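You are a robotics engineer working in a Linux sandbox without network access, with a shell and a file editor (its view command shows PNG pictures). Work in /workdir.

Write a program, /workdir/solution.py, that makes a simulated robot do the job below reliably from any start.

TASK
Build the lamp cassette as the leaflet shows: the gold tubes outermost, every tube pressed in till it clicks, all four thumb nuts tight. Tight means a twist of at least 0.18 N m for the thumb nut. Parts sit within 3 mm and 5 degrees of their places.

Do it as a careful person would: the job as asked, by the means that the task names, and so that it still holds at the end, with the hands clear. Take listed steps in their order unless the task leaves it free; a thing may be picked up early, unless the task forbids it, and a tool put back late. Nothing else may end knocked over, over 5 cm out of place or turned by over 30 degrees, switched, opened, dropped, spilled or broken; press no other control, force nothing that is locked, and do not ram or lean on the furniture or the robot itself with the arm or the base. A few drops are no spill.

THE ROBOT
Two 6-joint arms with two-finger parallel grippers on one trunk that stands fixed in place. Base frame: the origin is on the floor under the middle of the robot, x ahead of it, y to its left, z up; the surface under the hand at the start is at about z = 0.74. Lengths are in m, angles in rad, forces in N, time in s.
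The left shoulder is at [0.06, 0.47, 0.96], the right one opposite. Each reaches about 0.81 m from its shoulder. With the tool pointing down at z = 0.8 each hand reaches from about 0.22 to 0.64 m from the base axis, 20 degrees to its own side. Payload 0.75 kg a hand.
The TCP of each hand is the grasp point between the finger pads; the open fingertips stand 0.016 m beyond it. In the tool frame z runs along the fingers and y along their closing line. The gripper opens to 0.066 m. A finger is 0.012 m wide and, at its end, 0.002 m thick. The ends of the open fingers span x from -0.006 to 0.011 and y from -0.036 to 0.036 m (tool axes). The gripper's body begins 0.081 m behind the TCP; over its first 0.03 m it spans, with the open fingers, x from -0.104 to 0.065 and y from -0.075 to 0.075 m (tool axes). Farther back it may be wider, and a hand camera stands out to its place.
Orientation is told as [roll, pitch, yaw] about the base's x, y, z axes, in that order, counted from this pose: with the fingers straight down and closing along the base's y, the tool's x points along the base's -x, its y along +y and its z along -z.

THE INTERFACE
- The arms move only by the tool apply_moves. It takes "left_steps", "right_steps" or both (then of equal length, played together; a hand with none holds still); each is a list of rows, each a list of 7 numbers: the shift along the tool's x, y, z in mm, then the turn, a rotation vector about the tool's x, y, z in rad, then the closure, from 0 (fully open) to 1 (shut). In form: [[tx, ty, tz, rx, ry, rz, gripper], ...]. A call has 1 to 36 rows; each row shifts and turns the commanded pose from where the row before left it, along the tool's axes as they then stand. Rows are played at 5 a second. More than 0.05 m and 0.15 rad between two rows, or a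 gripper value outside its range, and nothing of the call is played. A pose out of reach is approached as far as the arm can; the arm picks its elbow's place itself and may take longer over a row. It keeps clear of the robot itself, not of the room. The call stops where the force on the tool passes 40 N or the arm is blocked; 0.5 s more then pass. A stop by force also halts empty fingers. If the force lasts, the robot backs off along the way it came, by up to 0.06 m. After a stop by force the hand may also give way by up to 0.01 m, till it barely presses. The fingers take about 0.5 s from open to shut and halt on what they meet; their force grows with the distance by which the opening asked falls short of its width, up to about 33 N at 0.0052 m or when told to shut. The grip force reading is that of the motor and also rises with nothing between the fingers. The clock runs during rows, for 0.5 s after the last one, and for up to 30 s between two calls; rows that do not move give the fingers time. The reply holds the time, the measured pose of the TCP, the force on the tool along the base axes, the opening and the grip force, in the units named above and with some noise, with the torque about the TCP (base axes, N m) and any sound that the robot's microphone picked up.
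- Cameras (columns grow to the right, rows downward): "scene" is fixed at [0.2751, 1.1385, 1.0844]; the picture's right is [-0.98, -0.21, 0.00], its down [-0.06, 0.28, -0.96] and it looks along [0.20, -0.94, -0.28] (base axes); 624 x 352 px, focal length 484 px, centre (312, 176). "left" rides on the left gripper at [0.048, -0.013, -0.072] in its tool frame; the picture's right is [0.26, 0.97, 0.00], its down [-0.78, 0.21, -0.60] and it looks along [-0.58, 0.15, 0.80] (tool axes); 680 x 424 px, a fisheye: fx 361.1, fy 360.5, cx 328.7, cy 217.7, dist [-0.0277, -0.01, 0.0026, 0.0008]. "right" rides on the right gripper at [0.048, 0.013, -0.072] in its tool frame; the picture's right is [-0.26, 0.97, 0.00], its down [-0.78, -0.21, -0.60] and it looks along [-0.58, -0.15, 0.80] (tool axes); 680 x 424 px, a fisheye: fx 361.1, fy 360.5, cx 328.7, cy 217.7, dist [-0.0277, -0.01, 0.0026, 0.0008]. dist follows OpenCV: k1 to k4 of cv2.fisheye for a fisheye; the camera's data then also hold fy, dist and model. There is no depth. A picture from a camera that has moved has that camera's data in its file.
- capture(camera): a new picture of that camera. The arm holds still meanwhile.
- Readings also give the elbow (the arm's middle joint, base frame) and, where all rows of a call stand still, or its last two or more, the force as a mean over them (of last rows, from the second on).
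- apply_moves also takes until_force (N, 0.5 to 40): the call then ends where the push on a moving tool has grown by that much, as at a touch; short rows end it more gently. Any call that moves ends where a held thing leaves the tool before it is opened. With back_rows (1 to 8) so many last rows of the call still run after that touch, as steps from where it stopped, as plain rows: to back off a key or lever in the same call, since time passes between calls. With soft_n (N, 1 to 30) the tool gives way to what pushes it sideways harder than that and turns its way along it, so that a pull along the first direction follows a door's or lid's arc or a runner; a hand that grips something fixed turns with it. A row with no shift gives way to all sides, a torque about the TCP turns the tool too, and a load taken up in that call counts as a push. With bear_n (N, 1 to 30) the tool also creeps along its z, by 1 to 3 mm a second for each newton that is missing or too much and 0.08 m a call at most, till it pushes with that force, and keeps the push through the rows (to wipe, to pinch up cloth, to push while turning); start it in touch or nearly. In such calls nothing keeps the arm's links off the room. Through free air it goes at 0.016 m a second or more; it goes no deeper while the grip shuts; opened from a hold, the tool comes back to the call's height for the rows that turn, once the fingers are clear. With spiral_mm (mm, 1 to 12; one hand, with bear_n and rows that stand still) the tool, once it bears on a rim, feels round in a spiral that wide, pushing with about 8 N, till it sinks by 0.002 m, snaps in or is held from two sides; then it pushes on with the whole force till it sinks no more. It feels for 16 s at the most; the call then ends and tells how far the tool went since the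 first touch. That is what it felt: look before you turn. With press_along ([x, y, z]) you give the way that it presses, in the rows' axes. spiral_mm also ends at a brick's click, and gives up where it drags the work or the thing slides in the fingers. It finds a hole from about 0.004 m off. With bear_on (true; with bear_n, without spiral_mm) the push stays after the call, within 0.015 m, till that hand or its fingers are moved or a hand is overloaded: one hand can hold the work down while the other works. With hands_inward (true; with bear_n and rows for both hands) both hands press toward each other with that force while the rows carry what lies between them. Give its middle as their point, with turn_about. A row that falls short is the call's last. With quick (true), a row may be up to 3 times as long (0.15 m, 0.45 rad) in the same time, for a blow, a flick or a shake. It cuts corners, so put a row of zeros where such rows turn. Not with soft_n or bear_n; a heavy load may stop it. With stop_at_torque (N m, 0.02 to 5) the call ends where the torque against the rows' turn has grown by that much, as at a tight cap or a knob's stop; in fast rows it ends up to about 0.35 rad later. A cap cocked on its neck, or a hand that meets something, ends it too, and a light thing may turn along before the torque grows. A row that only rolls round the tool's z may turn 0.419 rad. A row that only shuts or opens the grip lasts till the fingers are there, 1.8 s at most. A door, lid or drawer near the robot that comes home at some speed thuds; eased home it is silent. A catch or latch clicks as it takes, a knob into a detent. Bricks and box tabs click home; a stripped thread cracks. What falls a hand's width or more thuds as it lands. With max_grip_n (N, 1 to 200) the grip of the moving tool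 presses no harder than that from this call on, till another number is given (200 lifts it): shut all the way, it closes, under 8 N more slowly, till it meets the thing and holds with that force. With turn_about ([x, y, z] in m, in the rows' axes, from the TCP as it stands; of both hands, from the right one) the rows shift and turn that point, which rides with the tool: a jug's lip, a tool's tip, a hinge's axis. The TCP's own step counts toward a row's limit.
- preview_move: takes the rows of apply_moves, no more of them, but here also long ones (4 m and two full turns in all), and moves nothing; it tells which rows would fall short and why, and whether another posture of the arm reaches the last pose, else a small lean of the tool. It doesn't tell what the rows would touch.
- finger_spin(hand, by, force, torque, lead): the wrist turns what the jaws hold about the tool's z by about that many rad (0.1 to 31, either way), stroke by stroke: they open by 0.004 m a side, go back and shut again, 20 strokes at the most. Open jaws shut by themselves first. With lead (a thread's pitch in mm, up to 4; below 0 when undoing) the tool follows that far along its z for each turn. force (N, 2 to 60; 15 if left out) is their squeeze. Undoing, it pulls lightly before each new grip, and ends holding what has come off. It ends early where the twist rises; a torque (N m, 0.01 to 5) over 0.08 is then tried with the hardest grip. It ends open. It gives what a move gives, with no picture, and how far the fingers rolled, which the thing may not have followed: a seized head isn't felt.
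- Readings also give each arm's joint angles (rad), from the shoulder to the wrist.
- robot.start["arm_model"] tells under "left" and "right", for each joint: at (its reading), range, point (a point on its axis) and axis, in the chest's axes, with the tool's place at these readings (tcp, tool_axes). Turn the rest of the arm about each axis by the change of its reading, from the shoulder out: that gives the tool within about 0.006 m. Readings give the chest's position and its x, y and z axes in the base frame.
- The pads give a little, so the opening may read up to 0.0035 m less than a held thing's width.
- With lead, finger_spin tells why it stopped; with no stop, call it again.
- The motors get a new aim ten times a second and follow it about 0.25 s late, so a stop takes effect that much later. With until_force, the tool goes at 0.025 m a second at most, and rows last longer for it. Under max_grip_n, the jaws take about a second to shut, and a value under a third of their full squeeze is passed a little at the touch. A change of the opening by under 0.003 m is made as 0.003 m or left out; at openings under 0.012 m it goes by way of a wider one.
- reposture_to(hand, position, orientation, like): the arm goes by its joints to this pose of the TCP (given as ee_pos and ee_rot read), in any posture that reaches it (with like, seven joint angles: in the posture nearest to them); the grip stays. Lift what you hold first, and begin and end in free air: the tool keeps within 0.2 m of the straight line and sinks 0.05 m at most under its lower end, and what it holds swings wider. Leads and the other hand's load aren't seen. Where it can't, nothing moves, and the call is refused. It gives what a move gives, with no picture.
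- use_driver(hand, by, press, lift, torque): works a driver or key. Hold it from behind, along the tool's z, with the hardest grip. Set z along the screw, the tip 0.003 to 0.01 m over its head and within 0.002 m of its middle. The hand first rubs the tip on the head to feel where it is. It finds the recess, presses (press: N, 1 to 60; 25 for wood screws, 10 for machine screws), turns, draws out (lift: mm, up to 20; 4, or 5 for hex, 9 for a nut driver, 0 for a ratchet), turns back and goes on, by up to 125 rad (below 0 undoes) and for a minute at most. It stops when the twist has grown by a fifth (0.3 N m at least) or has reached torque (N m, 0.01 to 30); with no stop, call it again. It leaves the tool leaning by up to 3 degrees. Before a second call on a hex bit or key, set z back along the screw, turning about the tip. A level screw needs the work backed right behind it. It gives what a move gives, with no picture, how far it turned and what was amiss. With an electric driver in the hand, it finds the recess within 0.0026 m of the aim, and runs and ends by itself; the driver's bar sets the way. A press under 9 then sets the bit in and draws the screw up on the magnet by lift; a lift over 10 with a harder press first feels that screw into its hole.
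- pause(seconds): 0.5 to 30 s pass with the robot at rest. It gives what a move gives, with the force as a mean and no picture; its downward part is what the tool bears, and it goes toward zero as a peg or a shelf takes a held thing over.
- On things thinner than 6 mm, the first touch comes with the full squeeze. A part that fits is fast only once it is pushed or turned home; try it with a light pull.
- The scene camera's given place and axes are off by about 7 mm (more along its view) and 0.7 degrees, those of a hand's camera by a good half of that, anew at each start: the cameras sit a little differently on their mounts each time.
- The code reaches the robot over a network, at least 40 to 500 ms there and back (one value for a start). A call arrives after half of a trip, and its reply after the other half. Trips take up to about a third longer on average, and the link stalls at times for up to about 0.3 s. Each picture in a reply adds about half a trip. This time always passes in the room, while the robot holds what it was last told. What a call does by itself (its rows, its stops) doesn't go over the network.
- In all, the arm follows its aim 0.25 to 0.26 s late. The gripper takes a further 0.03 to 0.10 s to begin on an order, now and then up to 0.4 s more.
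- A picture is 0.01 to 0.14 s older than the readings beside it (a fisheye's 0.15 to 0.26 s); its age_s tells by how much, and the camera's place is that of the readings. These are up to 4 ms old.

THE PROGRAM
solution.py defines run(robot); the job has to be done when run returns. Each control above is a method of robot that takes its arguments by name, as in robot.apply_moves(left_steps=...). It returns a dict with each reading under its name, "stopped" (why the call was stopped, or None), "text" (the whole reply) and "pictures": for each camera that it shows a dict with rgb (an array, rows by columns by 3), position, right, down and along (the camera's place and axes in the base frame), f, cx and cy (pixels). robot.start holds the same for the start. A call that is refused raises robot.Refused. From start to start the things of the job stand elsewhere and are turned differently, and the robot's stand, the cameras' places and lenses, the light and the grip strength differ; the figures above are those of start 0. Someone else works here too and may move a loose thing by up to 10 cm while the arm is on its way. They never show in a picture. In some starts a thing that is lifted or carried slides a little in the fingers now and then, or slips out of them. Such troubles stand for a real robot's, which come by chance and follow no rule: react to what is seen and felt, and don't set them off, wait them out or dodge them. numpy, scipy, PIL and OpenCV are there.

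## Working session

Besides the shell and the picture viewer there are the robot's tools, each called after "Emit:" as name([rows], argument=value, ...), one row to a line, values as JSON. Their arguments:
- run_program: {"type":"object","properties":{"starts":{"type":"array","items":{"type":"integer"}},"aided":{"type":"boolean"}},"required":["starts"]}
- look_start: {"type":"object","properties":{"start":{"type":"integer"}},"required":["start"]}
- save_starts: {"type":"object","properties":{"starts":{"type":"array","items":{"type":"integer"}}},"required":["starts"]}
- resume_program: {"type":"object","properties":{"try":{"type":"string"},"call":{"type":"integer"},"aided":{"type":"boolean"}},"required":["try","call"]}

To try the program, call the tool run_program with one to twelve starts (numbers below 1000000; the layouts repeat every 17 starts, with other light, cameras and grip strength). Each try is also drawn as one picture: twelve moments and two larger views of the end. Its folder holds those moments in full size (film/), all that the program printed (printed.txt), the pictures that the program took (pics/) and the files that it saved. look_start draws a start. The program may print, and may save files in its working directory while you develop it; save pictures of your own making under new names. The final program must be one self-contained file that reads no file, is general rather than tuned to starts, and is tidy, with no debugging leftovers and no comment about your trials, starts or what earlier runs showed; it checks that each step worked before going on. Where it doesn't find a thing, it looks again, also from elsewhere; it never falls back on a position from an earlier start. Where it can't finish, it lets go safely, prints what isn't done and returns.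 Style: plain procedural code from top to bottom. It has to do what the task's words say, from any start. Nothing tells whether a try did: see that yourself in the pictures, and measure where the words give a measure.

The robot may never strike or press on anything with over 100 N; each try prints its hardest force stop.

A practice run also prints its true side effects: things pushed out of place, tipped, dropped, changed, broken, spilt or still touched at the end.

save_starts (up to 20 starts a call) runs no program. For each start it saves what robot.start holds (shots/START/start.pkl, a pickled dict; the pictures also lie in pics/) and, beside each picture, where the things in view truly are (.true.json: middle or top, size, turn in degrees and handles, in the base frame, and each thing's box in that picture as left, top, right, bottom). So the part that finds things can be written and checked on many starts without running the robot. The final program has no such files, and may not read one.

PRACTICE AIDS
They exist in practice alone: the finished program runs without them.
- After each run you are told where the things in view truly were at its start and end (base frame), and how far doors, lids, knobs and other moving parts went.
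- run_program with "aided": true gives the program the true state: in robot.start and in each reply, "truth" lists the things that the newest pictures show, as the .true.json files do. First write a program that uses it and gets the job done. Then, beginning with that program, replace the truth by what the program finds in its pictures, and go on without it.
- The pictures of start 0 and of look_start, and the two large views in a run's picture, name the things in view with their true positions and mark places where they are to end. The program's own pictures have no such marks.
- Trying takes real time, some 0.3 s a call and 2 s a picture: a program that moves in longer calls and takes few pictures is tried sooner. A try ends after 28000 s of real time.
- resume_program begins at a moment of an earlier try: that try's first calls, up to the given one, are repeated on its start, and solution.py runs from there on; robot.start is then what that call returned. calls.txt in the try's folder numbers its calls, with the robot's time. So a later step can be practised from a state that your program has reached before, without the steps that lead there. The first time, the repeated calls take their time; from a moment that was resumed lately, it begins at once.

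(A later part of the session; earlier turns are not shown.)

```bash
cd /workdir && cat src/f_motion.py src/g_survey.py
```

```text
# ---------------------------------------------------------------- moving the arms

SESSION = {}
OPENING = 0.066
STIFFNESS = np.array([250.0, 240.0, 260.0, 80.0, 80.0, 80.0])
CRUISE = TABLE + 0.125


def reach_of(arm, q):
    return np.hypot(*wrist_of(arm, linkage(arm, q)[0])[:2])


def lags(arm, q):
    """By how much each joint's reading exceeds its aim while it is falling, and while it is rising."""
    return arm["lags"] + np.array([[2.8, 6 + 75 * reach_of(arm, q), 9, 3, 2.5, 2], [-2, 2, -7, -2, -4, -2]]) * 1e-3


def note(reply):
    SESSION["reply"] = reply
    SESSION["heard"] += reply["text"]
    for hand, arm in ARMS.items():
        arm.update(width=reply[hand + "_grip_width"], q=joints_for(arm, read_pose(reply, hand)))
    return reply


def rows_between(arm, start, end, pace):
    """Rows that take the commanded pose straight through joint space, at a share of the greatest speed."""
    count = max(1, int(np.abs(end - start).max() / 0.3))
    while True:
        poses = [linkage(arm, q)[0] for q in np.linspace(start, end, count + 1)]
        steps = [inverse(a) @ b for a, b in zip(poses, poses[1:])]
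        rows = np.array([np.r_[step[:3, 3] / MM, turn_of(step), arm["grip"]] for step in steps])
        excess = max(np.linalg.norm(rows[:, :3], axis=1).max() / 48 / pace, np.linalg.norm(rows[:, 3:6], axis=1).max() / 0.145)
        if excess <= 1:
            return rows.tolist()
        count = max(count + 1, int(count * excess))


def play(arm, aims, rest=0, pace=1.0, **options):
    """Commands the joint aims one after the other, then some rows that stand still. False if it was cut short."""
    rows = []
    for aim in aims:
        rows += rows_between(arm, arm["aim"], aim, pace)
        arm["aim"] = np.array(aim)
    rows += [[0.0] * 6 + [arm["grip"]]] * rest
    for start in range(0, len(rows), 36):
        reply = note(SESSION["robot"].apply_moves(**{arm["name"] + "_steps": rows[start:start + 36]}, **options))
        if reply["stopped"] or "out of reach" in reply["text"]:
            arm["aim"] = arm["q"]
            return False
    return True


def aims_along(arm, goals):
    """Aims that lead the joints through the goals: each stretch first takes up the play that friction leaves."""
    aims, start, lag = [], arm["q"], arm["q"] - arm["aim"]
    for goal in goals:
        falling, rising = lags(arm, goal)
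        way = np.sign(goal - start) * (np.abs(goal - start) > 0.0012)
        wanted = np.where(way > 0, rising, np.where(way < 0, falling, np.clip(lag, rising + 0.001, falling - 0.001)))
        if np.abs(wanted - lag).max() > 0.012 and np.abs(goal - start).max() > 0.008:
            aims.append(start - (0.8 * wanted + 0.2 * lag))
        start, lag = goal, wanted
        aims.append(goal - lag)
    return aims


def follow(arm, goals, pace=1.0, **options):
    """Takes the joints to these readings in turn."""
    return play(arm, aims_along(arm, goals), 1, pace, **options)


def readings_for(arm, tool):
    """The joint readings at which the tool truly stands in this pose, or as near as a slightly bent arm gets."""
    q = joints_for(arm, frame(-FILTER["x"][arm["stand"]]) @ tool)
    q -= joint_errors(arm, q) @ FILTER["x"]
    return q + max(arm["kink"] + 0.3 - q[2], 0) * np.array([0, -0.5, 1, 0, -0.5, 0])


def tool_at(place, yaw=0.0, lean=0.0):
    """The tool pointing down, turned by yaw, its fingers leaning away from its camera by lean."""
    return frame(place, rot_z(yaw) @ rot_y(-lean) @ DOWN)


def raised(pose, height):
    return frame([0, 0, height]) @ pose


def line_to(arm, tool):
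    """Joint readings along the straight way to a pose, in stretches that shorten towards the end."""
    start = pose_of(arm)
    shift, spin = tool[:3, 3] - start[:3, 3], turn_of(inverse(start) @ tool)
    length = np.linalg.norm(shift) + 0.1 * np.linalg.norm(spin)
    rests = np.r_[np.arange(12 * MM, length - 8 * MM, 25 * MM)[::-1], 0] / max(length, MM)
    return [readings_for(arm, frame(tool[:3, 3] - rest * shift, tool[:3, :3] @ turn(-rest * spin))) for rest in rests]


def glide(arm, tool, pace=0.4, **options):
    return follow(arm, line_to(arm, tool), pace, **options)


def run_up(arm, goal, height):
    """The joints' way down to the goal from straight above it. Each joint turns, and always the same way round."""
    tool, points, axes = linkage(arm, goal)
    speeds = np.cross(axes, tool[:3, 3] - points).T
    way = np.array([5, 0, 18, 0, 0, 10]) * 1e-3
    way[[1, 3, 4]] = np.linalg.solve(speeds[:, [1, 3, 4]], [0, 0, -height] - speeds @ way)
    return way


def swing(arm, aim):
    """Takes the joints' aims to these angles, more finely than rows can."""
    pose, like = linkage(arm, aim)[0], np.zeros(7)
    like[JOINTS] = aim * arm["signs"]
    angles = Rotation.from_matrix(pose[:3, :3] @ DOWN).as_euler("xyz")
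    try:
        reply = note(SESSION["robot"].reposture_to(hand=arm["name"], position=pose[:3, 3].tolist(),
                                                   orientation=angles.tolist(), like=like.tolist()))
    except SESSION["robot"].Refused:
        return play(arm, [aim], 1, 0.3)
    arm["aim"] = arm["q"] if reply["stopped"] else aim
    return not reply["stopped"]


def arrive(arm, tool, before=(), height=0.02):
    """Comes down to a pose by the joints, always with the same run-up, so that friction leaves each the same lag."""
    goal = readings_for(arm, tool)
    lag = arm["arrival"] + np.array([-2.6, 22 * reach_of(arm, goal) - 7, -5, 3, 6, -2.5]) * 1e-3
    if not (follow(arm, list(before) + [goal - run_up(arm, goal, height)]) and swing(arm, goal - lag)):
        return False
    if pose_of(arm)[2, 3] < tool[2, 3] + 3 * MM:
        arm["arrival"] = np.clip(arm["arrival"] + 0.6 * np.clip(arm["q"] - goal, -0.008, 0.008), -0.012, 0.012)
    return True


def miss(arm, tool):
    """How far the tool is from a pose: sideways, with some weight for height and turn."""
    here = pose_of(arm)
    return np.linalg.norm(np.r_[(here - tool)[:3, 3] * [1, 1, 0.4], 0.04 * turn_of(inverse(tool) @ here)])


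def settle(arm, tool, within=0.7 * MM):
    for _ in range(4):
        if miss(arm, tool) < within:
            break
        if not arrive(arm, tool):
            return False
    return miss(arm, tool) < within + 1.5 * MM


def way_across(arm, start, end):
    """Joint readings between two postures: the hand turns about the vertical, and draws in towards the robot for it."""
    (origin, near, _), (goal, far, _) = linkage(arm, start), linkage(arm, end)
    spin = (end - start) @ [1, 0, 0, 0, 0, -1]
    rest = turn_of((rot_z(spin) @ origin[:3, :3]).T @ goal[:3, :3])
    length = np.linalg.norm(far[3] - near[3]) + 0.2 * abs(spin)
    bow = np.clip(min(near[3, 0], far[3, 0]) - 0.32, 0, 0.2 * length)
    goals = []
    for share in np.linspace(0, 1, 2 + int(length / 0.08))[1:-1]:
        axes = rot_z(share * spin) @ origin[:3, :3] @ turn(share * rest)
        wrist = near[3] + share * (far[3] - near[3]) - [bow * np.sin(np.pi * share), 0, 0]
        goals.append(joints_for(arm, frame(wrist + arm["hand"] * axes[:, 2], axes)))
    return goals + [end]


def way_to(arm, tool):
    """Joint readings that lead up to a safe height and across to above a pose."""
    here = pose_of(arm)
    goals = line_to(arm, raised(here, CRUISE - here[2, 3]))[1:] if here[2, 3] < CRUISE - 0.02 else []
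    return goals + way_across(arm, ([arm["q"]] + goals)[-1], readings_for(arm, raised(tool, max(CRUISE - tool[2, 3], 0))))


def travel(arm, tool):
    return arrive(arm, tool, way_to(arm, raised(tool, 0.02)))


def sink(arm, depth, give=2.5 * MM):
    """Goes on straight down from an arrival in small steps, till the tool stays behind by as much as give."""
    command, top, done = linkage(arm, arm["aim"])[0], pose_of(arm)[2, 3], 0
    while done < depth + give:
        done += 1.5 * MM if done < 4 * MM else 2.5 * MM
        if not swing(arm, joints_for(arm, raised(command, -done))) or pose_of(arm)[2, 3] - (top - done) > give:
            break


def bearing_aim(arm, force):
    """The change of the aims that makes the tool push with this force."""
    tool, points, axes = linkage(arm, arm["q"])
    return np.cross(axes, tool[:3, 3] - points) @ force / STIFFNESS


def closure(width):
    return float(np.clip(1 - width / OPENING, 0, 1))


def set_opening(arm, width, **options):
    arm["grip"] = closure(width)
    return play(arm, [], 1, **options)


def roll(arm, angle, **options):
    """Turns the last joint alone. False if it was cut short."""
    count = int(abs(angle) / 0.41) + 1
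    rows = [[0, 0, 0, 0, 0, angle / count, arm["grip"]]] * count
    reply = note(SESSION["robot"].apply_moves(**{arm["name"] + "_steps": rows}, **options))
    arm["aim"] = arm["q"] if reply["stopped"] else arm["aim"] + [0, 0, 0, 0, 0, angle]
    return not reply["stopped"]


def look(arm):
    note(SESSION["robot"].pause(seconds=0.5))
    return make_view(arm, SESSION["robot"].capture(camera=arm["name"])["pictures"][arm["name"]])


# ---------------------------------------------------------------- looking round

BEARINGS = np.array([25, 5, -15, -33, -50, -66]) * DEG
ROUNDS = ((0.24, 0.34), (0.36, 0.30), (0.45, 0.2), (0.2, 0.24))


def side_of(arm):
    return np.sign(arm["shoulder"][1])


def other_arm(arm):
    return ARMS[HANDS[arm["name"] == "left"]]


def outlook(arm, bearing, radius, height):
    """A pose for looking at the bench; the bearing from the shoulder counts outwards."""
    yaw = bearing * side_of(arm)
    place = arm["shoulder"][:2] + radius * np.array([np.cos(yaw), np.sin(yaw)])
    return tool_at([*place, TABLE + height], yaw, -10 * DEG)


def park(arm):
    tool = outlook(arm, 0, 0.24, 0.28)
    for _ in range(3):
        if np.linalg.norm((pose_of(arm) - tool)[:3, 3]) > 0.05:
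            follow(arm, way_to(arm, tool))


def look_out(arm, tool):
    """Takes a picture from this pose and finds in it whatever lies on the table."""
    park(other_arm(arm))
    arm["grip"] = 0.0
    follow(arm, way_to(arm, tool))
    view = look(arm)
    for thing in named("housing", "cradle", "guard", "cover", "nut", "ruby", "gold"):
        if thing["parent"] is None and is_known(thing) and share_shown(view, thing, pose_of(thing)) > 0.5:
            locate(view, thing)
    absent = set()
    for thing in named("housing", "cradle", "guard", "cover", "nut", "ruby", "gold"):
        if thing["base"] is None and thing["name"] not in absent and not locate(view, thing):
            absent.add(thing["name"])
    return view


def survey():
    """Finds the parts, and maps where the table is bare."""
    views = []
    for radius, height in ROUNDS:
        views += [look_out(ARMS[hand], outlook(ARMS[hand], bearing, radius, height)) for hand in HANDS for bearing in BEARINGS]
        if all(is_known(thing) for thing in THINGS):
            break
    SESSION["bare"] = False
    for view in views:
        view["arm"]["q"] = view["q"]
        SESSION["bare"] |= bare_table(view)
    note(SESSION["reply"])


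def look_towards(place):
    """Looks at a place on the bench with the free hand that is nearer to it."""
    arm = min(ARMS.values(), key=lambda arm: np.linalg.norm(place - arm["shoulder"]) + (arm["load"] is not None))
    way = (place - arm["shoulder"])[:2]
    radius = np.clip(np.linalg.norm(way) - 0.15, 0.22, 0.45)
    return look_out(arm, outlook(arm, np.arctan2(way[1], way[0]) * side_of(arm), radius, 0.28))


def search(thing):
    """Looks for a lost thing, first where it was last seen and then all over the bench."""
    if not is_known(thing) and "last seen" in thing:
        look_towards(thing["last seen"])
    for radius, height in ROUNDS:
        for arm in ARMS.values():
            for bearing in BEARINGS:
                if not is_known(thing) and arm["load"] is None:
                    look_out(arm, outlook(arm, bearing, radius, height))
    if not is_known(thing):
        raise RuntimeError("the %s is nowhere to be seen" % thing["name"])


def spot(view, thing):
    """Fits a thing, and first what it lies on, to a picture; what isn't there is forgotten."""
    root = root_of(thing)
    loosen(root, (1, 1, 0), (0, 0, 0.3 if root["period"] else 0))
    if not locate(view, root):
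        forget(root)
    elif root is not thing and not refit(view, [thing]):
        forget(thing)
    return is_known(thing)
```

```bash
cd /workdir && cat src/h_plan.py src/y_parts.py src/z_job.py
```

```text
# ---------------------------------------------------------------- choosing grips and where the housing should stand

# For each part: the middle of its grip (mm), and for each way to take it the hand's yaw, the width (mm) and a penalty.
GRIPS = dict(ruby=((0, 0, 0), [(0, 11.4, 0)]), gold=((0, 0, 0), [(0, 11.4, 0)]), nut=((0, 0, 12.5), [(0, 25, 0)]),
             guard=((0, 0, 14), [(0, 11, 0), (90, 38.6, 0.5)]),
             cover=((8, 0, 12.5), [(180, 52, 0), (0, 52, 1.5), (90, 16, 10), (-90, 16, 10)]))
TUBES = ("ruby", "gold")
HOPELESS = 60
HAND_BODY = np.array([(x, y, -73) for x in np.linspace(-110, 70, 13) for y in np.linspace(-80, 80, 11)]) * MM
CAMERA_BODY = np.array([(x, y, z) for x in np.linspace(-26, 26, 5) for y in np.linspace(-26, 26, 5) for z in (-25, 4)]) * MM


def opening_for(thing, width):
    return width + (9.5 if thing["name"] in TUBES else 14) * MM


def grip_at(middle, yaw, lean=0.0):
    """The tool's pose with the middle of the pads' ends on this point."""
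    return tool_at(middle, yaw, lean) @ frame([0, 0, -FINGERTIP / 2 * MM])


def strain(arm, tool):
    """How awkward a pose is: near full stretch, the robot's trunk, the end of a joint's range or a straight wrist."""
    q = readings_for(arm, tool)
    span = max(np.linalg.norm(wrist_of(arm, pose)) for pose in (tool, linkage(arm, q)[0]))
    to_trunk = tool[0, 3] - 0.1 * tool[0, 2] - 0.03 * abs(tool[0, 1]) - 0.185
    to_stop = np.minimum(q - arm["limits"][:, 0], arm["limits"][:, 1] - q).min()
    excess = [(span - 0.55) / 0.0175, (span - 0.585) / 0.002, (0.025 - to_trunk) / 0.005, (0.35 - to_stop) / 0.04,
              (0.7 - q[4]) / 0.12]
    return (np.maximum(excess, 0) ** 2).sum() + (q[5] / 2.6) ** 4


def crowding(arm, tool, opening, spared):
    """A penalty for how near the hand comes to the table and to other things than the one it is after."""
    fingers = [finger["shape"]["point"][::3] + [0, finger["side"] * opening / 2, 0] for finger in arm["fingers"]]
    points = carry(tool, np.vstack(fingers + [HAND_BODY, carry(arm["mount"], CAMERA_BODY)]))
    gap = points[:, 2].min() - TABLE
    for thing in THINGS:
        if thing is not spared and is_known(thing):
            local, model = carry(inverse(pose_of(thing)), points), thing["shape"]
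            local = local[((local > model["low"] - 4 * MM) & (local < model["high"] + 4 * MM)).all(1)]
            if len(local):
                gap = min(gap, *[(local @ body["normals"].T - body["levels"]).max(1).min() for body in model["solids"]])
    return (max(3 * MM - gap, 0) / (0.6 * MM)) ** 2


def best_turn(arm, thing, pose, grip, width):
    """Of the turns that leave a thing the same, the one that suits this grip best: cost and turn."""
    rolls = np.arange(-30, 31, 10) * DEG if thing["name"] in TUBES else [0]
    turns = [frame(axes=rot_z(yaw) @ turn([angle, 0, 0])) for yaw in np.arange(0, 6.28, thing["period"] or 15 * DEG) for angle in rolls]
    tools = [pose @ turned @ grip for turned in turns]
    costs = np.array([strain(arm, tool) + (tool[2, 1] / 0.12) ** 2 for tool in tools])
    best = (np.inf, turns[costs.argmin()])
    for k in np.argsort(costs):
        if costs[k] < min(best[0], HOPELESS):
            cost = costs[k] + crowding(arm, tools[k], opening_for(thing, width), thing)
            best = min(best, (cost, turns[k]), key=first)
    return best


def grips_on(arm, thing):
    """The ways in which an arm can pick a thing up: cost, the tool's pose in the thing's frame, and width."""
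    middle, ways = GRIPS[thing["name"]]
    grips = []
    for yaw, width, penalty in ways:
        for lean in range(-20, 41, 5):
            grip = grip_at(np.multiply(middle, MM), yaw * DEG, lean * DEG)
            cost, turned = best_turn(arm, thing, pose_of(thing), grip, width * MM)
            grips.append((cost + penalty + (lean / 15) ** 2, turned @ grip, width * MM))
    return sorted([grip for grip in grips if grip[0] < HOPELESS], key=first)


def best_grip(arm, thing, grips, goal):
    """The grip that is best both for picking a thing up and for putting it into the goal's pose."""
    best = (np.inf, None, None)
    for cost, grip, width in grips:
        if cost < best[0]:
            best = min(best, (cost + best_turn(arm, thing, goal, grip, width)[0], grip, width), key=first)
    return best


def housing_axis(towards):
    """That way along the housing's own axes which is nearest to a direction of the base."""
    axes = np.vstack([np.eye(3)[:2], -np.eye(3)[:2]])
    return axes[(axes @ pose_of(the("housing"))[:3, :3].T @ towards).argmax()]


def in_the_way(shift):
    """The things on the table that the housing would meet on a shift along one of its axes."""
    housing = the("housing")
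    way, size = unit(shift), housing["shape"]["high"]
    across = np.cross(way, [0, 0, 1])
    found = []
    for thing in THINGS:
        if thing is not housing and thing["parent"] is None and is_known(thing):
            points = carry(seen_from(housing, thing), thing["shape"]["point"])
            ahead = points @ way - np.abs(way) @ size
            beside = np.abs(points @ across) - np.abs(across) @ size
            if ((ahead > 0) & (ahead < np.linalg.norm(shift) + 10 * MM) & (beside < (12 if thing["name"] == "nut" else 4) * MM)).any():
                found.append(thing)
    return found


def near_edge():
    """The x of the table's edge in front of the robot."""
    bare = SESSION["bare"][:, np.abs(bench_grid(MAP_CELL)[0, :, 1]) < 0.5]
    return BENCH[0, 0] + MAP_CELL * np.argmax(bare.mean(1) > 0.3)


def with_best_shift(arm, plan_for, spared=None):
    """The best plan for an arm, if need be with the housing pushed towards its side: that plan and the shift."""
    housing, way = the("housing"), housing_axis([0, side_of(arm), 0])
    best, base = plan_for() + (None,), housing["base"]
    for distance in np.arange(0.03, 0.3, 0.015):
        penalty = 8 + distance / 0.03
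        if penalty > best[0] or any(thing is not spared for thing in in_the_way(distance * way)):
            break
        housing["base"] = base @ frame(distance * way)
        if pose_of(housing)[0, 3] > near_edge() + 0.07:
            cost, *plan = plan_for()
            best = min(best, (cost + penalty, *plan, distance * way), key=first)
        housing["base"] = base
    return best


def free_place(arm, thing):
    """A pose for a thing on the bare table within easy reach, clear of other things and of the housing's ways."""
    grid, free = bench_grid(MAP_CELL)[..., :2], SESSION["bare"].astype(np.uint8)
    for other in THINGS:
        if other is not thing and other["parent"] is None and is_known(other):
            points = carry(pose_of(other), other["shape"]["point"])[:, :2]
            if other["name"] == "housing":
                points = np.vstack([points, points - [0.3, 0]])
            cv2.fillConvexPoly(free, cv2.convexHull(np.int32((points - BENCH[0]) / MAP_CELL)[:, ::-1]), 0)
    room = cv2.distanceTransform(free, cv2.DIST_L2, 3) * MAP_CELL - np.linalg.norm(thing["shape"]["high"][:2])
    reach = np.linalg.norm(grid - arm["shoulder"][:2], axis=2)
    awkward = np.maximum(reach - 0.5, 0) + np.maximum(0.25 - grid[..., 0], 0)
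    merit = np.minimum(room, 0.035) - awkward - 0.02 * np.linalg.norm(grid - pose_of(thing)[:2, 3], axis=2)
    return lying(thing, grid.reshape(-1, 2)[merit.argmax()], heading(pose_of(thing)))


# ---------------------------------------------------------------- the job

def slot(number, height):
    return frame(np.array([0, (number - 2.5) * PITCH, height]) * MM)


def set_up(robot):
    SESSION.update(robot=robot, reply=robot.start, heard="")
    FILTER.update(x=np.zeros(0), P=np.zeros((0, 0)))
    THINGS.clear()
    for hand in HANDS:
        set_up_arm(robot.start, hand)
        fit_fingers(make_view(ARMS[hand], robot.start["pictures"][hand]), 7)
    housing, cradle = new_thing("housing", housing_shape(), 24), new_thing("cradle", cradle_shape(), 16)
    new_thing("guard", guard_shape(), 4)
    for yaw in (0, np.pi):
        new_thing("cover", cover_shape(), 3, 2 * np.pi)
        seat = frame(axes=rot_z(yaw)) @ frame(np.array([STUD_X - HOLE_X, 0, COVER_SEAT]) * MM)
        put(new_thing("studs", studs_shape()), housing, seat)
    for _ in range(4):
        new_thing("nut", nut_shape(), 13, 0)
    for number in range(6):
        put(new_thing("tube", tube_shape("tube"), 8), cradle, slot(number, TUBE_IN_CRADLE), (1, 0.3, 0.2), (0, 0.1, 0.2))


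def bring_housing_near():
    """Draws the housing to where the hands reach all of it; nuts that lie in its way are put aside first."""
    housing, arm = the("housing"), ARMS["left"]
    for _ in range(10):
        search(housing)
        surplus = pose_of(housing)[0, 3] - max(near_edge() + 0.105, 0.36)
        if -0.02 < surplus < 0.015:
            return
        shift = housing_axis([-surplus, 0, 0]) * abs(surplus)
        nuts = [thing for thing in in_the_way(shift) if thing["name"] == "nut"]
        if nuts:
            grips = grips_on(arm, nuts[0])
            if grips and take(arm, nuts[0], *grips[0][1:]):
                set_down(arm)
            search(nuts[0])
            continue
        while in_the_way(shift) and np.linalg.norm(shift) > 0.015:
            shift *= 0.9
        if in_the_way(shift):
            return
        shove(arm, shift, from_inside=True)


def sort_tubes():
    """Tells the ruby tubes from the gold ones."""
    cradle, tubes = the("cradle"), named("tube")
    for attempt in range(4):
        search(cradle)
        view = look_towards(pose_of(cradle)[:3, 3] + RANDOM.normal(0, 0.03 * attempt, 3))
        colours = [colour_of(view, tube) for tube in tubes]
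        if colours.count("ruby") == 4 and colours.count("gold") == 2:
            break
    missing = ["ruby"] * (4 - colours.count("ruby")) + ["gold"] * (2 - colours.count("gold"))
    if len(missing) != sum(colour not in TUBES for colour in colours):
        raise RuntimeError("the tubes' colours can't be told apart")
    for tube, colour in zip(tubes, colours):
        if colour not in TUBES:
            colour = missing.pop()
            forget(tube)
        tube.update(name=colour, shape=tube_shape(colour))


def plan_part(parts, holder, seat):
    """The best choice of one of these parts and of an arm: cost, grip, width, shift of the housing, arm and part."""
    plans = []
    for thing in parts:
        for arm in ARMS.values():
            grips = grips_on(arm, thing)
            if grips:
                plan = with_best_shift(arm, lambda: best_grip(arm, thing, grips, pose_of(holder) @ seat), thing)
                plans.append(plan + (arm, thing))
    return min(plans, key=first, default=(np.inf,))


def deliver(arm, holder, seat):
    """Takes the held part to its seat; the other hand first pushes the housing within reach if need be."""
    def cost():
        return best_turn(arm, arm["load"], pose_of(holder) @ seat, seen_from(arm["load"], arm), arm["held width"])[:1]

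    for spacing in np.linspace(0.55, 1.15, 7) * MM:
        search(the("housing"))
        if not still_holds(arm):
            return False
        effort, shift = with_best_shift(arm, cost)
        if effort > HOPELESS:
            break
        if shift is not None:
            shove(other_arm(arm), shift)
        elif place(arm, holder, seat, spacing):
            return True
    if still_holds(arm):
        set_down(arm)
    return False


def install(name, holder, seat):
    """Fits one part of this kind into a seat; a part that has been touched is the one that it goes on with."""
    parts = [thing for thing in named(name) if not thing["home"]]
    for _ in range(8):
        for thing in [the("housing")] + parts:
            search(root_of(thing))
        cost, *plan = plan_part(parts, holder, seat)
        if cost > HOPELESS:
            raise RuntimeError("a %s part or its seat is out of reach" % name)
        grip, width, _, arm, thing = plan
        parts = [thing]
        if take(arm, thing, grip, width) and deliver(arm, holder, seat):
            return
    raise RuntimeError("a %s part won't go into its seat" % name)


def plan_twist(nut):
    """The arm that is best placed to tighten a nut: cost, shift of the housing and arm."""
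    def cost(arm):
        return min(strain(arm, grip_at(pose_of(nut)[:3, 3], yaw)) for yaw in (-np.pi / 2, np.pi / 2)),
    return min((with_best_shift(arm, lambda: cost(arm)) + (arm,) for arm in ARMS.values()), key=first)


def tighten_nut(nut):
    for _ in range(5):
        search(the("housing"))
        cost, shift, arm = plan_twist(nut)
        if shift is not None:
            shove(other_arm(arm), shift)
        elif cost < HOPELESS and tighten(arm, nut):
            return
    raise RuntimeError("a thumb nut isn't tight")


def build():
    housing = the("housing")
    survey()
    bring_housing_near()
    sort_tubes()
    for number in (1, 2, 3, 4):
        install("ruby", housing, slot(number, TUBE_IN_CLIPS))
    for number in (0, 5):
        install("gold", housing, slot(number, TUBE_IN_CLIPS))
    install("guard", housing, frame([0, 0, GUARD_SEAT * MM]))
    ends = sorted(named("studs"), key=lambda studs: -pose_of(studs)[:2, 3].sum())
    for studs in ends:
        install("cover", studs, np.eye(4))
    for studs in ends:
        for y in (-STUD_Y, STUD_Y):
            install("nut", studs, frame(np.array([HOLE_X, y, PLATE]) * MM))
    for nut in sorted(named("nut"), key=lambda nut: np.linalg.norm(pose_of(nut)[:3, 3] - ARMS["left"]["shoulder"])):
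        tighten_nut(nut)


def run(robot):
    set_up(robot)
    try:
        build()
        print("The lamp cassette is built.")
    except RuntimeError as trouble:
        print("The lamp cassette isn't finished:", trouble)
    for arm in ARMS.values():
        if still_holds(arm):
            set_down(arm)
        park(arm)
```

```bash
cd /workdir && cat src/i_handle.py
```

```text
# ---------------------------------------------------------------- taking and placing

# For each part: how far above its seat it can first catch on something, and how far above it comes to rest (mm).
CATCH = dict(ruby=(5, 0), gold=(5, 0), guard=(8.3, 0), cover=(STUD_HEIGHT, 0), nut=(STUD_HEIGHT - PLATE, 6.2))
# How much play a part has in its seat, along its own axes (mm).
PLAY = dict(ruby=(1, 0.2, 0.1), gold=(1, 0.2, 0.1), guard=(0.8, 1, 0.2), cover=(0.3, 0.3, 0.1), nut=(0.2, 0.2, 0.5))


def still_holds(arm):
    """Whether the fingers are still apart by the load's width; a load that is gone is forgotten."""
    if arm["load"] is not None and abs(arm["width"] - arm["held width"]) > 4 * MM:
        forget(arm["load"])
        arm["load"] = None
    return arm["load"] is not None


def check_hold(view):
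    """Fits the held thing to a picture, since it may have slid in the fingers."""
    arm = view["arm"]
    if still_holds(arm):
        loosen(arm["load"], (0.15, 0.05, 0.15), (0.1, 0.3, 0.1), pose_of(arm))
        refit_or_moved(view, arm["load"], (3, 0.2, 3), (1, 6, 1), pose_of(arm))
    return still_holds(arm)


def take(arm, thing, grip, width):
    """Picks a thing up. False if it wasn't where it was expected, or isn't in the hand afterwards."""
    park(other_arm(arm))
    arm["grip"], planned = closure(opening_for(thing, width)), pose_of(thing) @ grip
    travel(arm, raised(planned, 0.07))
    for height in (0.028, 0):
        view = look(arm)
        fit_fingers(view)
        if not spot(view, thing):
            return False
        tool = pose_of(thing) @ grip
        if np.linalg.norm((tool - planned)[:3, 3]) > 0.02 or np.linalg.norm(turn_of(inverse(tool) @ planned)) > 8 * DEG:
            return False
        if not settle(arm, raised(tool, height), 1.5 * MM if height else 0.8 * MM):
            return False
    off = seen_from(arm, thing) @ grip
    set_opening(arm, 0)
    if abs(arm["width"] - width) > 4 * MM:
        set_opening(arm, opening_for(thing, width))
        loosen(thing, (5, 5, 0), (0, 0, 3 if thing["period"] else 0))
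        return False
    put(thing, arm, frame(off[:3, 3] * [1, 0, 1], rot_y(turn_of(off)[1])) @ inverse(grip))
    loosen(thing, (0.8, 0.3, 0.8), (0.7, 1, 0.7), pose_of(arm))
    arm.update({"load": thing, "held width": arm["width"]})
    glide(arm, raised(pose_of(arm), 0.05))
    return check_hold(look(arm))


def tool_for(arm, pose):
    """The tool's pose that gives the held thing this pose."""
    return pose @ inverse(seen_from(arm, arm["load"]))


def let_go(arm):
    """Opens the fingers round a thing that rests, and lifts the hand off it."""
    set_opening(arm, opening_for(arm["load"], arm["held width"]))
    arm["load"] = None
    glide(arm, raised(pose_of(arm), 0.045))


def set_down(arm):
    """Puts what the hand holds onto a free place on the table."""
    thing = arm["load"]
    park(other_arm(arm))
    for _ in range(3):
        goal = free_place(arm, thing)
        goal = goal @ best_turn(arm, thing, goal, seen_from(thing, arm), arm["held width"])[1]
        arrived = travel(arm, raised(tool_for(arm, goal), 5 * MM))
        if not check_hold(look(arm)):
            return
        if arrived:
            break
    sink(arm, 12 * MM)
    if still_holds(arm):
        let_go(arm)
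        put(thing, None, goal, (4, 4, 0.2), (0.05, 0.05, 3 if thing["period"] else 0))
        spot(look(arm), thing)


def inspect_seat(arm, holder):
    """Fits the held thing and the place where it is to go to a new picture."""
    view = look(arm)
    if not (check_hold(view) and spot(view, root_of(holder))):
        return False
    if holder["parent"] is not None:
        refit(view, family(holder), 0.35)
    return True


def clicked():
    heard = SESSION["heard"]
    return max(heard.rfind("snap"), heard.rfind("click")) > heard.rfind("pop")


def press_home(arm):
    """Pushes the held tube down ever harder, till it has clicked."""
    aim = arm["aim"]
    for force in (8, 12, 16, 20, 24, 28):
        if clicked() or not play(arm, [aim + bearing_aim(arm, -force * UP)], 2, 0.3):
            break
    play(arm, [aim], 1, 0.3)
    return clicked()


def insert(arm, holder, seat, spacing):
    """Brings the held thing down onto its seat; where it catches, it tries again a little to the side."""
    thing = arm["load"]
    catch, rest = np.array(CATCH[thing["name"]]) * MM

    def is_low():
        return (seen_from(holder, thing) - seat)[2, 3] < rest + 3.5 * MM

    for _ in range(2):
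        tool = tool_for(arm, raised(pose_of(holder) @ seat, catch + 7 * MM))
        if not (clicked() or settle(arm, tool, 1.5 * MM) and inspect_seat(arm, holder)):
            return False
    for attempt, angle in enumerate(RANDOM.uniform(0, 6.3) + 2.4 * np.arange(7)):
        if clicked():
            break
        aside = frame(spacing * np.sqrt(attempt) * np.array([np.cos(angle), np.sin(angle), 0]))
        arrive(arm, tool_for(arm, raised(pose_of(holder) @ seat @ aside, catch + 0.7 * MM)))
        sink(arm, catch - rest + 3 * MM)
        if not still_holds(arm):
            return False
        if is_low() and not clicked():
            return inspect_seat(arm, holder) and is_low()
    return clicked()


def sits(view, thing):
    """Whether a picture shows a part in the seat where it was let go."""
    if not spot(view, root_of(thing)):
        return False
    memory, points = remember(), thing["shape"]["point"]
    if not refit_or_moved(view, thing, (3, 3, 3), (2, 2, 2 if thing["period"] else 0)):
        forget(thing)
        return False
    if np.abs(carry(inverse(thing["base"]) @ seen_from(thing["parent"], thing), points) - points).max() > 3.5 * MM:
        return False
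    recall(memory)
    refit(view, [thing])
    return True


def place(arm, holder, seat, spacing):
    """Puts the held thing into its seat, lets go and checks that it sits there."""
    thing = arm["load"]
    catch, rest = np.array(CATCH[thing["name"]]) * MM
    seat = seat @ best_turn(arm, thing, pose_of(holder) @ seat, seen_from(thing, arm), arm["held width"])[1]
    park(other_arm(arm))
    loosen(the("housing"), (2, 2, 0.1), (0.02, 0.02, 0.5))
    if holder["parent"] is not None:
        put(holder, holder["parent"], holder["base"], (0.6, 0.6, 0.3), (0, 0, 0.3))
    aside = np.eye(4)
    if thing["name"] == "cover":
        aside[0, 3] = -12 * MM if seen_from(thing, arm)[0, 0] > 0 else 36 * MM
    for height in (45 * MM, 28 * MM):
        tool = tool_for(arm, raised(pose_of(holder) @ seat @ aside, catch + height))
        (travel if miss(arm, tool) > 0.02 else arrive)(arm, tool)
        if not inspect_seat(arm, holder):
            return False
    SESSION["heard"] = ""
    if not (insert(arm, holder, seat, spacing) and (thing["name"] not in TUBES or press_home(arm))):
        return False
    let_go(arm)
    put(thing, holder, raised(seat, rest), PLAY[thing["name"]], (0, 0, 0.2 if thing["period"] else 0))
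    thing["home"] = sits(look(arm), thing)
    return thing["home"]


# ---------------------------------------------------------------- moving the housing

SWEEP = 0.085
DRAG = 15.0


def sweep(arm, start, shift, lean, flip):
    """Tool poses that take the fingertips along a level line by the waist and the wrist.
    The elbow stands still, since its friction would add to the force reading and use up the limit."""
    size, ahead = arm["hand"] + FINGERTIP * MM, unit(shift)
    middle = ahead * np.sin(lean) - UP * np.cos(lean)
    wrist = start + shift / 2 - size * middle - arm["shoulder"]
    tools = []
    for tips in np.linspace(start, start + shift, 8):
        pointing = middle
        for _ in range(4):
            excess = np.linalg.norm(tips - size * pointing - arm["shoulder"]) - np.linalg.norm(wrist)
            pointing = unit(pointing + unit(wrist) * excess / size)
        closing = flip * unit(np.cross(ahead, pointing))
        tools.append(frame(tips - FINGERTIP * MM * pointing, np.c_[np.cross(closing, pointing), closing, pointing]))
    return tools


def shove(arm, shift, from_inside=False):
    """Slides the housing along one of its axes with the tips of the open fingers: behind it, or inside its leading wall.
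    The joints' aims allow for the drag, so that the soft arm pushes level and doesn't pin the housing down."""
    housing, way = the("housing"), unit(shift)
    goal = carry(pose_of(housing), shift)
    if from_inside:
        wall, top = (97, COVER_SEAT) if way[0] else (109, GUARD_SEAT)
        touch = (way * (wall - 6) + (top - 14) * UP) * MM
    else:
        touch = -way * (np.abs(way) @ housing["shape"]["high"] + 6 * MM) + 28 * MM * UP

    def distance():
        return carry(inverse(pose_of(housing)), goal) @ way

    def stroke(style):
        pose = pose_of(housing)
        return sweep(arm, carry(pose, touch), pose[:3, :3] @ way * np.clip(distance() + 4 * MM, MM, SWEEP), *style)

    def effort(style):
        tools = stroke(style)
        return strain(arm, tools[0]) + strain(arm, tools[-1]) + crowding(arm, tools[0], OPENING, housing) - style[0] / (4 * DEG)

    park(other_arm(arm))
    for _ in range(6):
        if distance() < 10 * MM:
            break
        style = min([(lean * DEG, flip) for lean in (5, 10, 15, 20, 25) for flip in (1, -1)], key=effort)
        arm["grip"] = closure(0.063)
        travel(arm, raised(stroke(style)[0], 0.05))
        if not spot(look(arm), housing):
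            break
        pose, tools = pose_of(housing), stroke(style)
        ahead = pose[:3, :3] @ way
        back = frame(-10 * MM * ahead)
        if distance() < 10 * MM or miss(arm, raised(tools[0], 0.05)) > 0.02:
            continue
        if arrive(arm, back @ tools[0]) and glide(arm, tools[0], 0.15):
            lead = arm["aim"] - arm["q"] + bearing_aim(arm, DRAG * ahead + 2 * UP) * [1, 0, 0, 1, 1, 1]
            play(arm, [readings_for(arm, tool) + lead for tool in tools[1:]], 1, 0.12)
            moved = (carry(seen_from(housing, arm), FINGERTIP * MM * UP) - touch) @ way
            put(housing, None, pose @ frame(way * max(moved - 2 * MM, 0)), (5, 5, 0.2), (0.05, 0.05, 2))
            glide(arm, back @ pose_of(arm))
    look_towards(goal)


# ---------------------------------------------------------------- tightening

STROKE = 2.7
TIGHT = 0.18


def stance(arm, nut):
    """The tool upright round a nut, with its last joint at the start of a stroke."""
    middle = carry(pose_of(nut), [0, 0, 14.5 * MM])
    return grip_at(middle, readings_for(arm, grip_at(middle, 0))[5] + STROKE)


def twist_reading(arm):
    return -np.dot(SESSION["reply"][arm["name"] + "_torque"], pose_of(arm)[:3, 2])


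def twists_on(arm, count):
    """Turns on in small steps, and gives the mean reading of the twist."""
    readings = []
    for _ in range(count):
        roll(arm, 0.05)
        readings.append(twist_reading(arm))
    return np.mean(readings)


def is_down(nut):
    return seen_from(nut["parent"], nut)[2, 3] < (PLATE + 4) * MM


def tighten(arm, nut):
    """Screws a nut down stroke by stroke, then twists it slowly till the measured twist is well over the mark."""
    park(other_arm(arm))
    arm["grip"], snug, best = closure(0.038), False, 0
    travel(arm, raised(stance(arm, nut), 0.03))
    loosen(the("housing"), (2, 2, 0.1), (0.02, 0.02, 0.5))
    view = look(arm)
    fit_fingers(view)
    if not spot(view, nut):
        return False
    for _ in range(16):
        arrive(arm, stance(arm, nut))
        loosen(nut, (0.2, 0.2, 1), (0, 0, 0))
        if not spot(look(arm), nut):
            return False
        if not settle(arm, stance(arm, nut), 1.5 * MM):
            continue
        snug = snug and is_down(nut)
        friction = twists_on(arm, 5) if snug else 0
        set_opening(arm, 0)
        if snug:
            for _ in range(6):
                best = max(best, twists_on(arm, 3) - friction)
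                if best > TIGHT + 0.1:
                    break
        if best < TIGHT + 0.04:
            snug = not roll(arm, STROKE - arm["aim"][5], stop_at_torque=0.12)
        set_opening(arm, 0.038)
        if best > TIGHT + 0.04:
            break
        roll(arm, -STROKE - arm["aim"][5])
    glide(arm, raised(pose_of(arm), 0.03))
    return best > TIGHT + 0.04
```

```bash
cd /workdir && cat dev/wrap.py dev/trace.py dev/sub.py dev/plan.py dev/sum.py build.sh; cat dev/pt1.py; ls dev x runs | head -200
```

```text
import pickle as _pk,traceback as _tb,time as _tm,os as _os
np.set_printoptions(precision=2,suppress=True,linewidth=200)
LOG=[];FITS=[]
def _extra(r): return [l for l in r['text'].split('\n') if l and not l.startswith(('time','stops so far','left_','right_','chest','left joints allow','right joints allow'))]
class _Proxy:
    def __init__(s,robot): s.r=robot;s.start=robot.start;s.Refused=robot.Refused;LOG.append(('start',robot.start,None))
    def __getattr__(s,n):
        def f(**k):
            try: r=getattr(s.r,n)(**k)
            except s.Refused as e:
                LOG.append(('refused',{'refused':str(e)},(n,k)));print('   [%d %s] REFUSED'%(len(LOG)-1,n),str(e)[:300]);raise
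            LOG.append(('',r,(n,k)))
            if n not in('capture','preview_move') and (_extra(r) or r['stopped']): print('   [%d t=%.0f %s]'%(len(LOG)-1,r['time'],n),(' | '.join(_extra(r)) or r['stopped'])[:260])
            return r
        return f
def say(*a): print('[%d t=%.0f]'%(len(LOG)-1,SESSION['reply']['time']),*a)
def six(p): return np.r_[p[:3,3]/MM,turn_of(p)/DEG]
def cal(a):
    x=FILTER['x'];return 'off %s sag %s stand %s seat %s %s lens %s'%(x[a['offset']]/DEG,x[a['sag']]/DEG,x[a['stand']]/MM,x[a['seat'][:3]]/MM,x[a['seat'][3:]]/DEG,x[a['lens']]*[1,1,1,1,100])
def tag(t): return t['name']+(str([id(o) for o in THINGS].index(id(t))) if 'slot' in t else '')
def true_of(th):
    key={'tube':'tube','studs':'housing'}.get(th['name'],th['name']);p=pose_of(th)[:3,3]
    for e in LOG[::-1]:
        T=[t for t in e[1].get('truth') or [] if key in t['name']]
        if 'pictures' in e[1] and e[1]['pictures']:
            if not T: return None
            t=min(T,key=lambda t:np.linalg.norm(np.array(t['centre'])-p));return t['centre'],t['yaw'],t['tilt']
def snapshot():
    return dict(x=FILTER['x'].copy(),T=[(t['name'],pose_of(t) if is_known(t) else None) for t in THINGS],width={h:a['width'] for h,a in ARMS.items()})
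SNAP={}
_fit=fit
def fit(view,things,*a,**k):
    b=inverse(pose_of(view['arm']))@pose_of(things[0]);q=_fit(view,things,*a,**k);c=inverse(pose_of(view['arm']))@pose_of(things[0])
    FITS.append('%s %s %s'%(tag(things[0]),q and '%.2f'%q,np.round((c-b)[:3,3]/MM,1)));return q
def flush():
    if FITS:
        i=max(k for k,e in enumerate(LOG) if e[1].get('pictures'));print('   <%d>'%i,' | '.join(FITS));FITS.clear();SNAP[i]=snapshot()
_note=note
def note(reply):
    flush();return _note(reply)
def checkpoint(name):
    _pk.dump((ARMS,THINGS,FILTER,{k:v for k,v in SESSION.items() if k not in('robot','reply')}),open('ck_%s.pkl'%name,'wb'));say('checkpoint',name)
def restore(robot,run,name):
    a,t,f,w=_pk.load(open('/workdir/runs/%s/ck_%s.pkl'%(run,name),'rb'))
    ARMS.update(a);THINGS[:]=t;FILTER.update(f);SESSION.update(w);SESSION.update(robot=robot,reply=robot.start,heard='')
if _os.path.exists('/workdir/dev/trace.py'): exec(open('/workdir/dev/trace.py').read())
_run=run
def run(robot):
    t0=_tm.time()
    try: _run(_Proxy(robot))
    except Exception: print(_tb.format_exc())
    flush();_pk.dump(LOG,open('log.pkl','wb'));_pk.dump((SNAP,ARMS,THINGS),open('snap.pkl','wb'))
    print('calls %d pictures %d real %.0f cpu %.0f'%(len(LOG),sum(bool(e[1].get('pictures')) for e in LOG),_tm.time()-t0,_tm.process_time()))
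import json as _json
STEP=[0];RESUME=None
if _os.path.exists('/workdir/dev/resume.json'): RESUME=_json.load(open('/workdir/dev/resume.json'))
def _top(f):
    def g(*a,**k):
        STEP[0]+=1
        if RESUME and STEP[0]<RESUME[1]: return
        flush();checkpoint(str(STEP[0]));say('=====',f.__name__,[x if isinstance(x,str) else tag(x) for x in a if not isinstance(x,np.ndarray)]);return f(*a,**k)
    return g
survey,bring_housing_near,sort_tubes,install,tighten_nut=map(_top,(survey,bring_housing_near,sort_tubes,install,tighten_nut))
_set_up=set_up
def set_up(robot):
    if RESUME: restore(robot,RESUME[0],str(RESUME[1]))
    else: _set_up(robot)
def _after(name,msg):
    f=globals()[name]
    def g(*a,**k):
        r=f(*a,**k);flush()
        try: m=msg(r,*a,**k)
        except Exception as e: m='trace error %r'%e
        if m: say(name,m)
        return r
    globals()[name]=g
CUR={}
def _err(arm):
    th=arm['load']
    if th is None or 'seat' not in CUR: return ''
    e=inverse(CUR['seat'])@seen_from(CUR['holder'],th)
    if th['period']: e=e@frame(axes=rot_z(-round(heading(e)/th['period'])*th['period']))
    else: e=e@frame(axes=rot_z(-heading(e)))
    return 'err %s'%six(e)
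_place=place
def place(arm,holder,seat,sp):
    CUR.update(holder=holder,seat=seat);th=arm['load'];r=_place(arm,holder,seat,sp);flush()
    say('place',tag(th),r,is_known(th) and is_known(holder) and (six(inverse(seat)@seen_from(holder,th))[:5],true_of(th)));CUR.clear();return r
_after('plan_part',lambda r,*a:'cost %.1f'%r[0]+(' %s %s lean %.0f width %.0f shift %s'%(r[4]['name'],tag(r[5]),-np.degrees(np.arcsin(r[1][2,0])),r[2]/MM,r[3]) if len(r)>1 and r[1] is not None else ''))
_after('plan_twist',lambda r,*a:'cost %.1f %s %s'%(r[0],r[1],r[2]['name']))
_after('take',lambda r,arm,th,g,w:'%s %s width %.1f in hand %s'%(tag(th),r,arm['width']/MM,six(seen_from(arm,th)@g) if r else ''))
_after('inspect_seat',lambda r,arm,h:'%s %s'%(r,_err(arm) if r else ''))
_after('shove',lambda r,arm,sh,**k:'%s -> %s true %s'%(sh,is_known(the('housing')) and (pose_of(the('housing'))[:2,3]/MM,heading(pose_of(the('housing')))/DEG),is_known(the('housing')) and true_of(the('housing'))))
_after('sort_tubes',lambda r:str([t['name'] for t in named('ruby','gold')]))
_after('twists_on',lambda r,arm,n:'%.3f q %.2f'%(r,arm['q'][5]))
_after('tighten',lambda r,arm,n:'%s %s'%(r,is_known(n) and (seen_from(n['parent'],n)[:3,3]/MM,true_of(n))))
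_after('forget',lambda r,th:tag(th))
_after('settle',lambda r,arm,tool,*a:'%s miss %.2f'%(r,miss(arm,tool)/MM) if miss(arm,tool)>1.6*MM or not r else '')
_sink=sink;_swing=swing;ZS=[]
def swing(arm,aim):
    r=_swing(arm,aim);ZS.append(pose_of(arm)[:3,3]/MM);return r
def sink(arm,depth,*a,**k):
    e0=_err(arm);ZS.clear();p=pose_of(arm)[:3,3]/MM;_sink(arm,depth,*a,**k)
    say('sink from',e0,'dz',np.round([z[2]-p[2] for z in ZS],1),'dxy',np.round([np.linalg.norm((z-p)[:2]) for z in ZS[:3]],1),'to',_err(arm))
_play=play
def play(arm,aims,rest=0,pace=1.0,**o):
    r=_play(arm,aims,rest,pace,**o)
    if pace==0.12: say('stroke',arm['name'],r,SESSION['reply'][arm['name']+'_ft_force'],'tips z %.1f lean %.0f'%((carry(pose_of(arm),FINGERTIP*MM*UP)[2]-TABLE)/MM,np.degrees(np.arccos(-pose_of(arm)[2,2]))))
    return r
def sub(f,a,b,n=1):
    f='/workdir/'+f;s=open(f).read();assert a in s,(f,a);open(f,'w').write(s.replace(a,b,n if n else -1))
def between(f,a,b,new):
    f='/workdir/'+f;s=open(f).read();i=s.index(a);j=s.index(b,i+1) if b else len(s);open(f,'w').write(s[:i]+new+s[j:])
# dry run of the planner on the true layouts
exec(open('/workdir/dev/core.py').read());exec(open('/workdir/src/z_job.py').read())
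sys.path.insert(0,'dev');import map as M
class R: pass
def shove(arm,shift,from_inside=False):
    H=the('housing');H['base']=H['base']@frame(shift);print('[shove %s %.0f -> %s]'%(arm['name'][0],np.linalg.norm(shift)/MM,pose_of(H)[:2,3]),end=' ')
def take(arm,thing,grip,width):
    put(thing,arm,inverse(grip));arm.update({'load':thing,'held width':width,'width':width});arm['g']=grip;return True
def set_down(arm):
    th=arm['load'];g=free_place(arm,th);put(th,None,g);arm['load']=None;print('[aside %s]'%g[:2,3],end=' ')
def place(arm,holder,seat,sp):
    th=arm['load'];put(th,holder,seat);th['home']=True;arm['load']=None;return True
_pp=plan_part
def plan_part(name,holder,seat):
    p=_pp(name,holder,seat);name=name[0]['name']
    if len(p)>1 and p[1] is not None: print('%s%s:%.0f/%d/%d'%(name[0],p[4]['name'][0].upper(),p[0],round(np.degrees(np.arcsin(p[1][2,0]))*-1),p[2]/MM),end=' ')
    return p
def still_holds(arm): return arm['load'] is not None
def tighten(arm,nut): print('T%s:%.0f'%(arm['name'][0].upper(),plan_twist(nut)[0]),end=' ');return True
def survey(): pass
def sort_tubes():
    for t,c in zip(named('tube'),['ruby']*4+['gold']*2): t['name']=c
for s in map(int,sys.argv[1:]):
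    r=R();r.start=pickle.load(open(f'shots/{s}/start.pkl','rb'));set_up(r);FILTER['x'][:]=0;T=M.things(s);t0=time.time()
    for t in T:
        for th in THINGS:
            if th['base'] is None and th['name'] in t['name']: put(th,None,lying(th,t['centre'],t['yaw']*DEG));break
    edge=min(t['centre'][0] for t in T if 'nut' in t['name'])-0.04;g=bench_grid(MAP_CELL)
    SESSION['bare']=(g[...,0]>edge)&(g[...,1]<0.7)&(g[...,1]>-0.6)
    print(s,end=': ')
    try: build()
    except RuntimeError as e: print('FAIL',e,end='')
    print(' %.0fs'%(time.time()-t0),flush=True)
# sum.py runs...: one block per run: step starts, troubles, end
import sys,re,glob
for run in sorted(sum([glob.glob('/workdir/runs/'+a+'*') for a in sys.argv[1:]],[])):
    L=open(run+'/printed.txt').read().split('\n');n=lambda l:re.match(r'\s*\[(\d+)',l).group(1)
    print('==',run.split('/')[-1],' '.join(n(l) for l in L if '=====' in l),'|',[l for l in L if l.startswith('calls')])
    ev=[]
    for l in L:
        if l.startswith('   <'): continue
        if re.search(r'\] (take|place) \S+ False|\] forget|\] tighten False',l): ev.append(n(l)+':'+' '.join(l.split('] ')[1].split()[:2]))
        elif 'passed its limit' in l: ev.append(n(l)+':FORCE')
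        elif 'REFUSED' in l: ev.append(n(l)+':refused')
        elif re.match(r'   \[',l) and not re.search('heard: snap$|torque against',l): ev.append(n(l)+':"'+l.split('] ',1)[1][:60]+'"')
        elif '] stroke' in l: ev.append(n(l)+':S%.0f'%sum(float(x)**2 for x in re.search(r'\[([-\d., ]+)\] tips',l).group(1).split(','))**.5)
    print('   ',' '.join(ev)[:900]);print('   ',[l[:150] for l in L if 'lamp cassette' in l or 'Error' in l])
#!/bin/bash
# build.sh [experiment.py]: development build with logging
cd /workdir
if [ -n "$1" ]; then cat src/[a-y]_*.py x/common.py $1 dev/wrap.py > solution.py; else cat src/[a-z]_*.py dev/wrap.py > solution.py; fi
python3 -m py_compile solution.py
_s=open('/workdir/src/d_vision.py').read();_s=_s[_s.index('def fit('):]
def rarity(rows):
    share=(np.linalg.svd(rows,full_matrices=False)[0]**2).sum(1);return np.minimum((share/share.mean())**float(os.environ['PW']),3)
exec(_s.replace("/ 0.4, 1)\n","/ 0.4, 1)*rarity(%s)\n"%os.environ['RW']))
dev:
b1.py
ba0.py
ba1.py
ba2.py
ba3.py
ba4.py
ba5.py
c1.py
cam.py
core.py
crop.py
dims.py
e1.py
e2.py
e3.py
e40.py
em.py
ex.py
f1.py
f2.py
fit.py
g1.py
g2.py
g3.py
g4.py
g5.py
k1.py
k2.py
k3.py
k4.py
kin.py
lib0.py
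lib1.py
m1.py
m1_model.py
map.py
mk.py
n1.py
n2.py
n3.py
ov.py
p.py
plan.py
plot.py
pt1.py
q1.py
q2.py
q3.py
rc.py
resume.old
room.py
s1.py
s2.py
s3.py
s4.py
s5.py
sheet.py
sub.py
sum.py
t1.py
t2.py
t3.py
t4.py
trace.py
tv.py
wrap.py
z1.py

runs:
002_start1
003_start0
004_start15
005_start3
006_start4
007_start15
007_start3
008_start15
009_start0
009_start1
009_start10
009_start11
009_start12
009_start13
009_start14
009_start3
009_start4
009_start5
009_start7
009_start9
010_start16
011_start16
012_start16
013_start16
014_start16
015_start16
016_start16
017_start16
018_start16
019_start16
020_start16
021_start16
022_start16
023_start16
024_start16
025_start16
026_start16
027_start16
028_start16
029_start16
030_start16
031_start16
032_start0
032_start15
033_start16
034_start16
035_start16
036_start16
037_start17
037_start26
037_start29
037_start33
038_start26
039_start23
039_start33
040_start103
040_start105
040_start106
040_start112
040_start113
040_start114
040_start116
040_start117
041_start117

x:
common.py
cover2.py
cover3.py
cover4.py
guard1.py
noise.py
nut1.py
nut2.py
nut3.py
nut4.py
push.py
push2.py
raw.py
repost.py
servo.py
survey.py
sv.py
trunk.py
tube1.py
```

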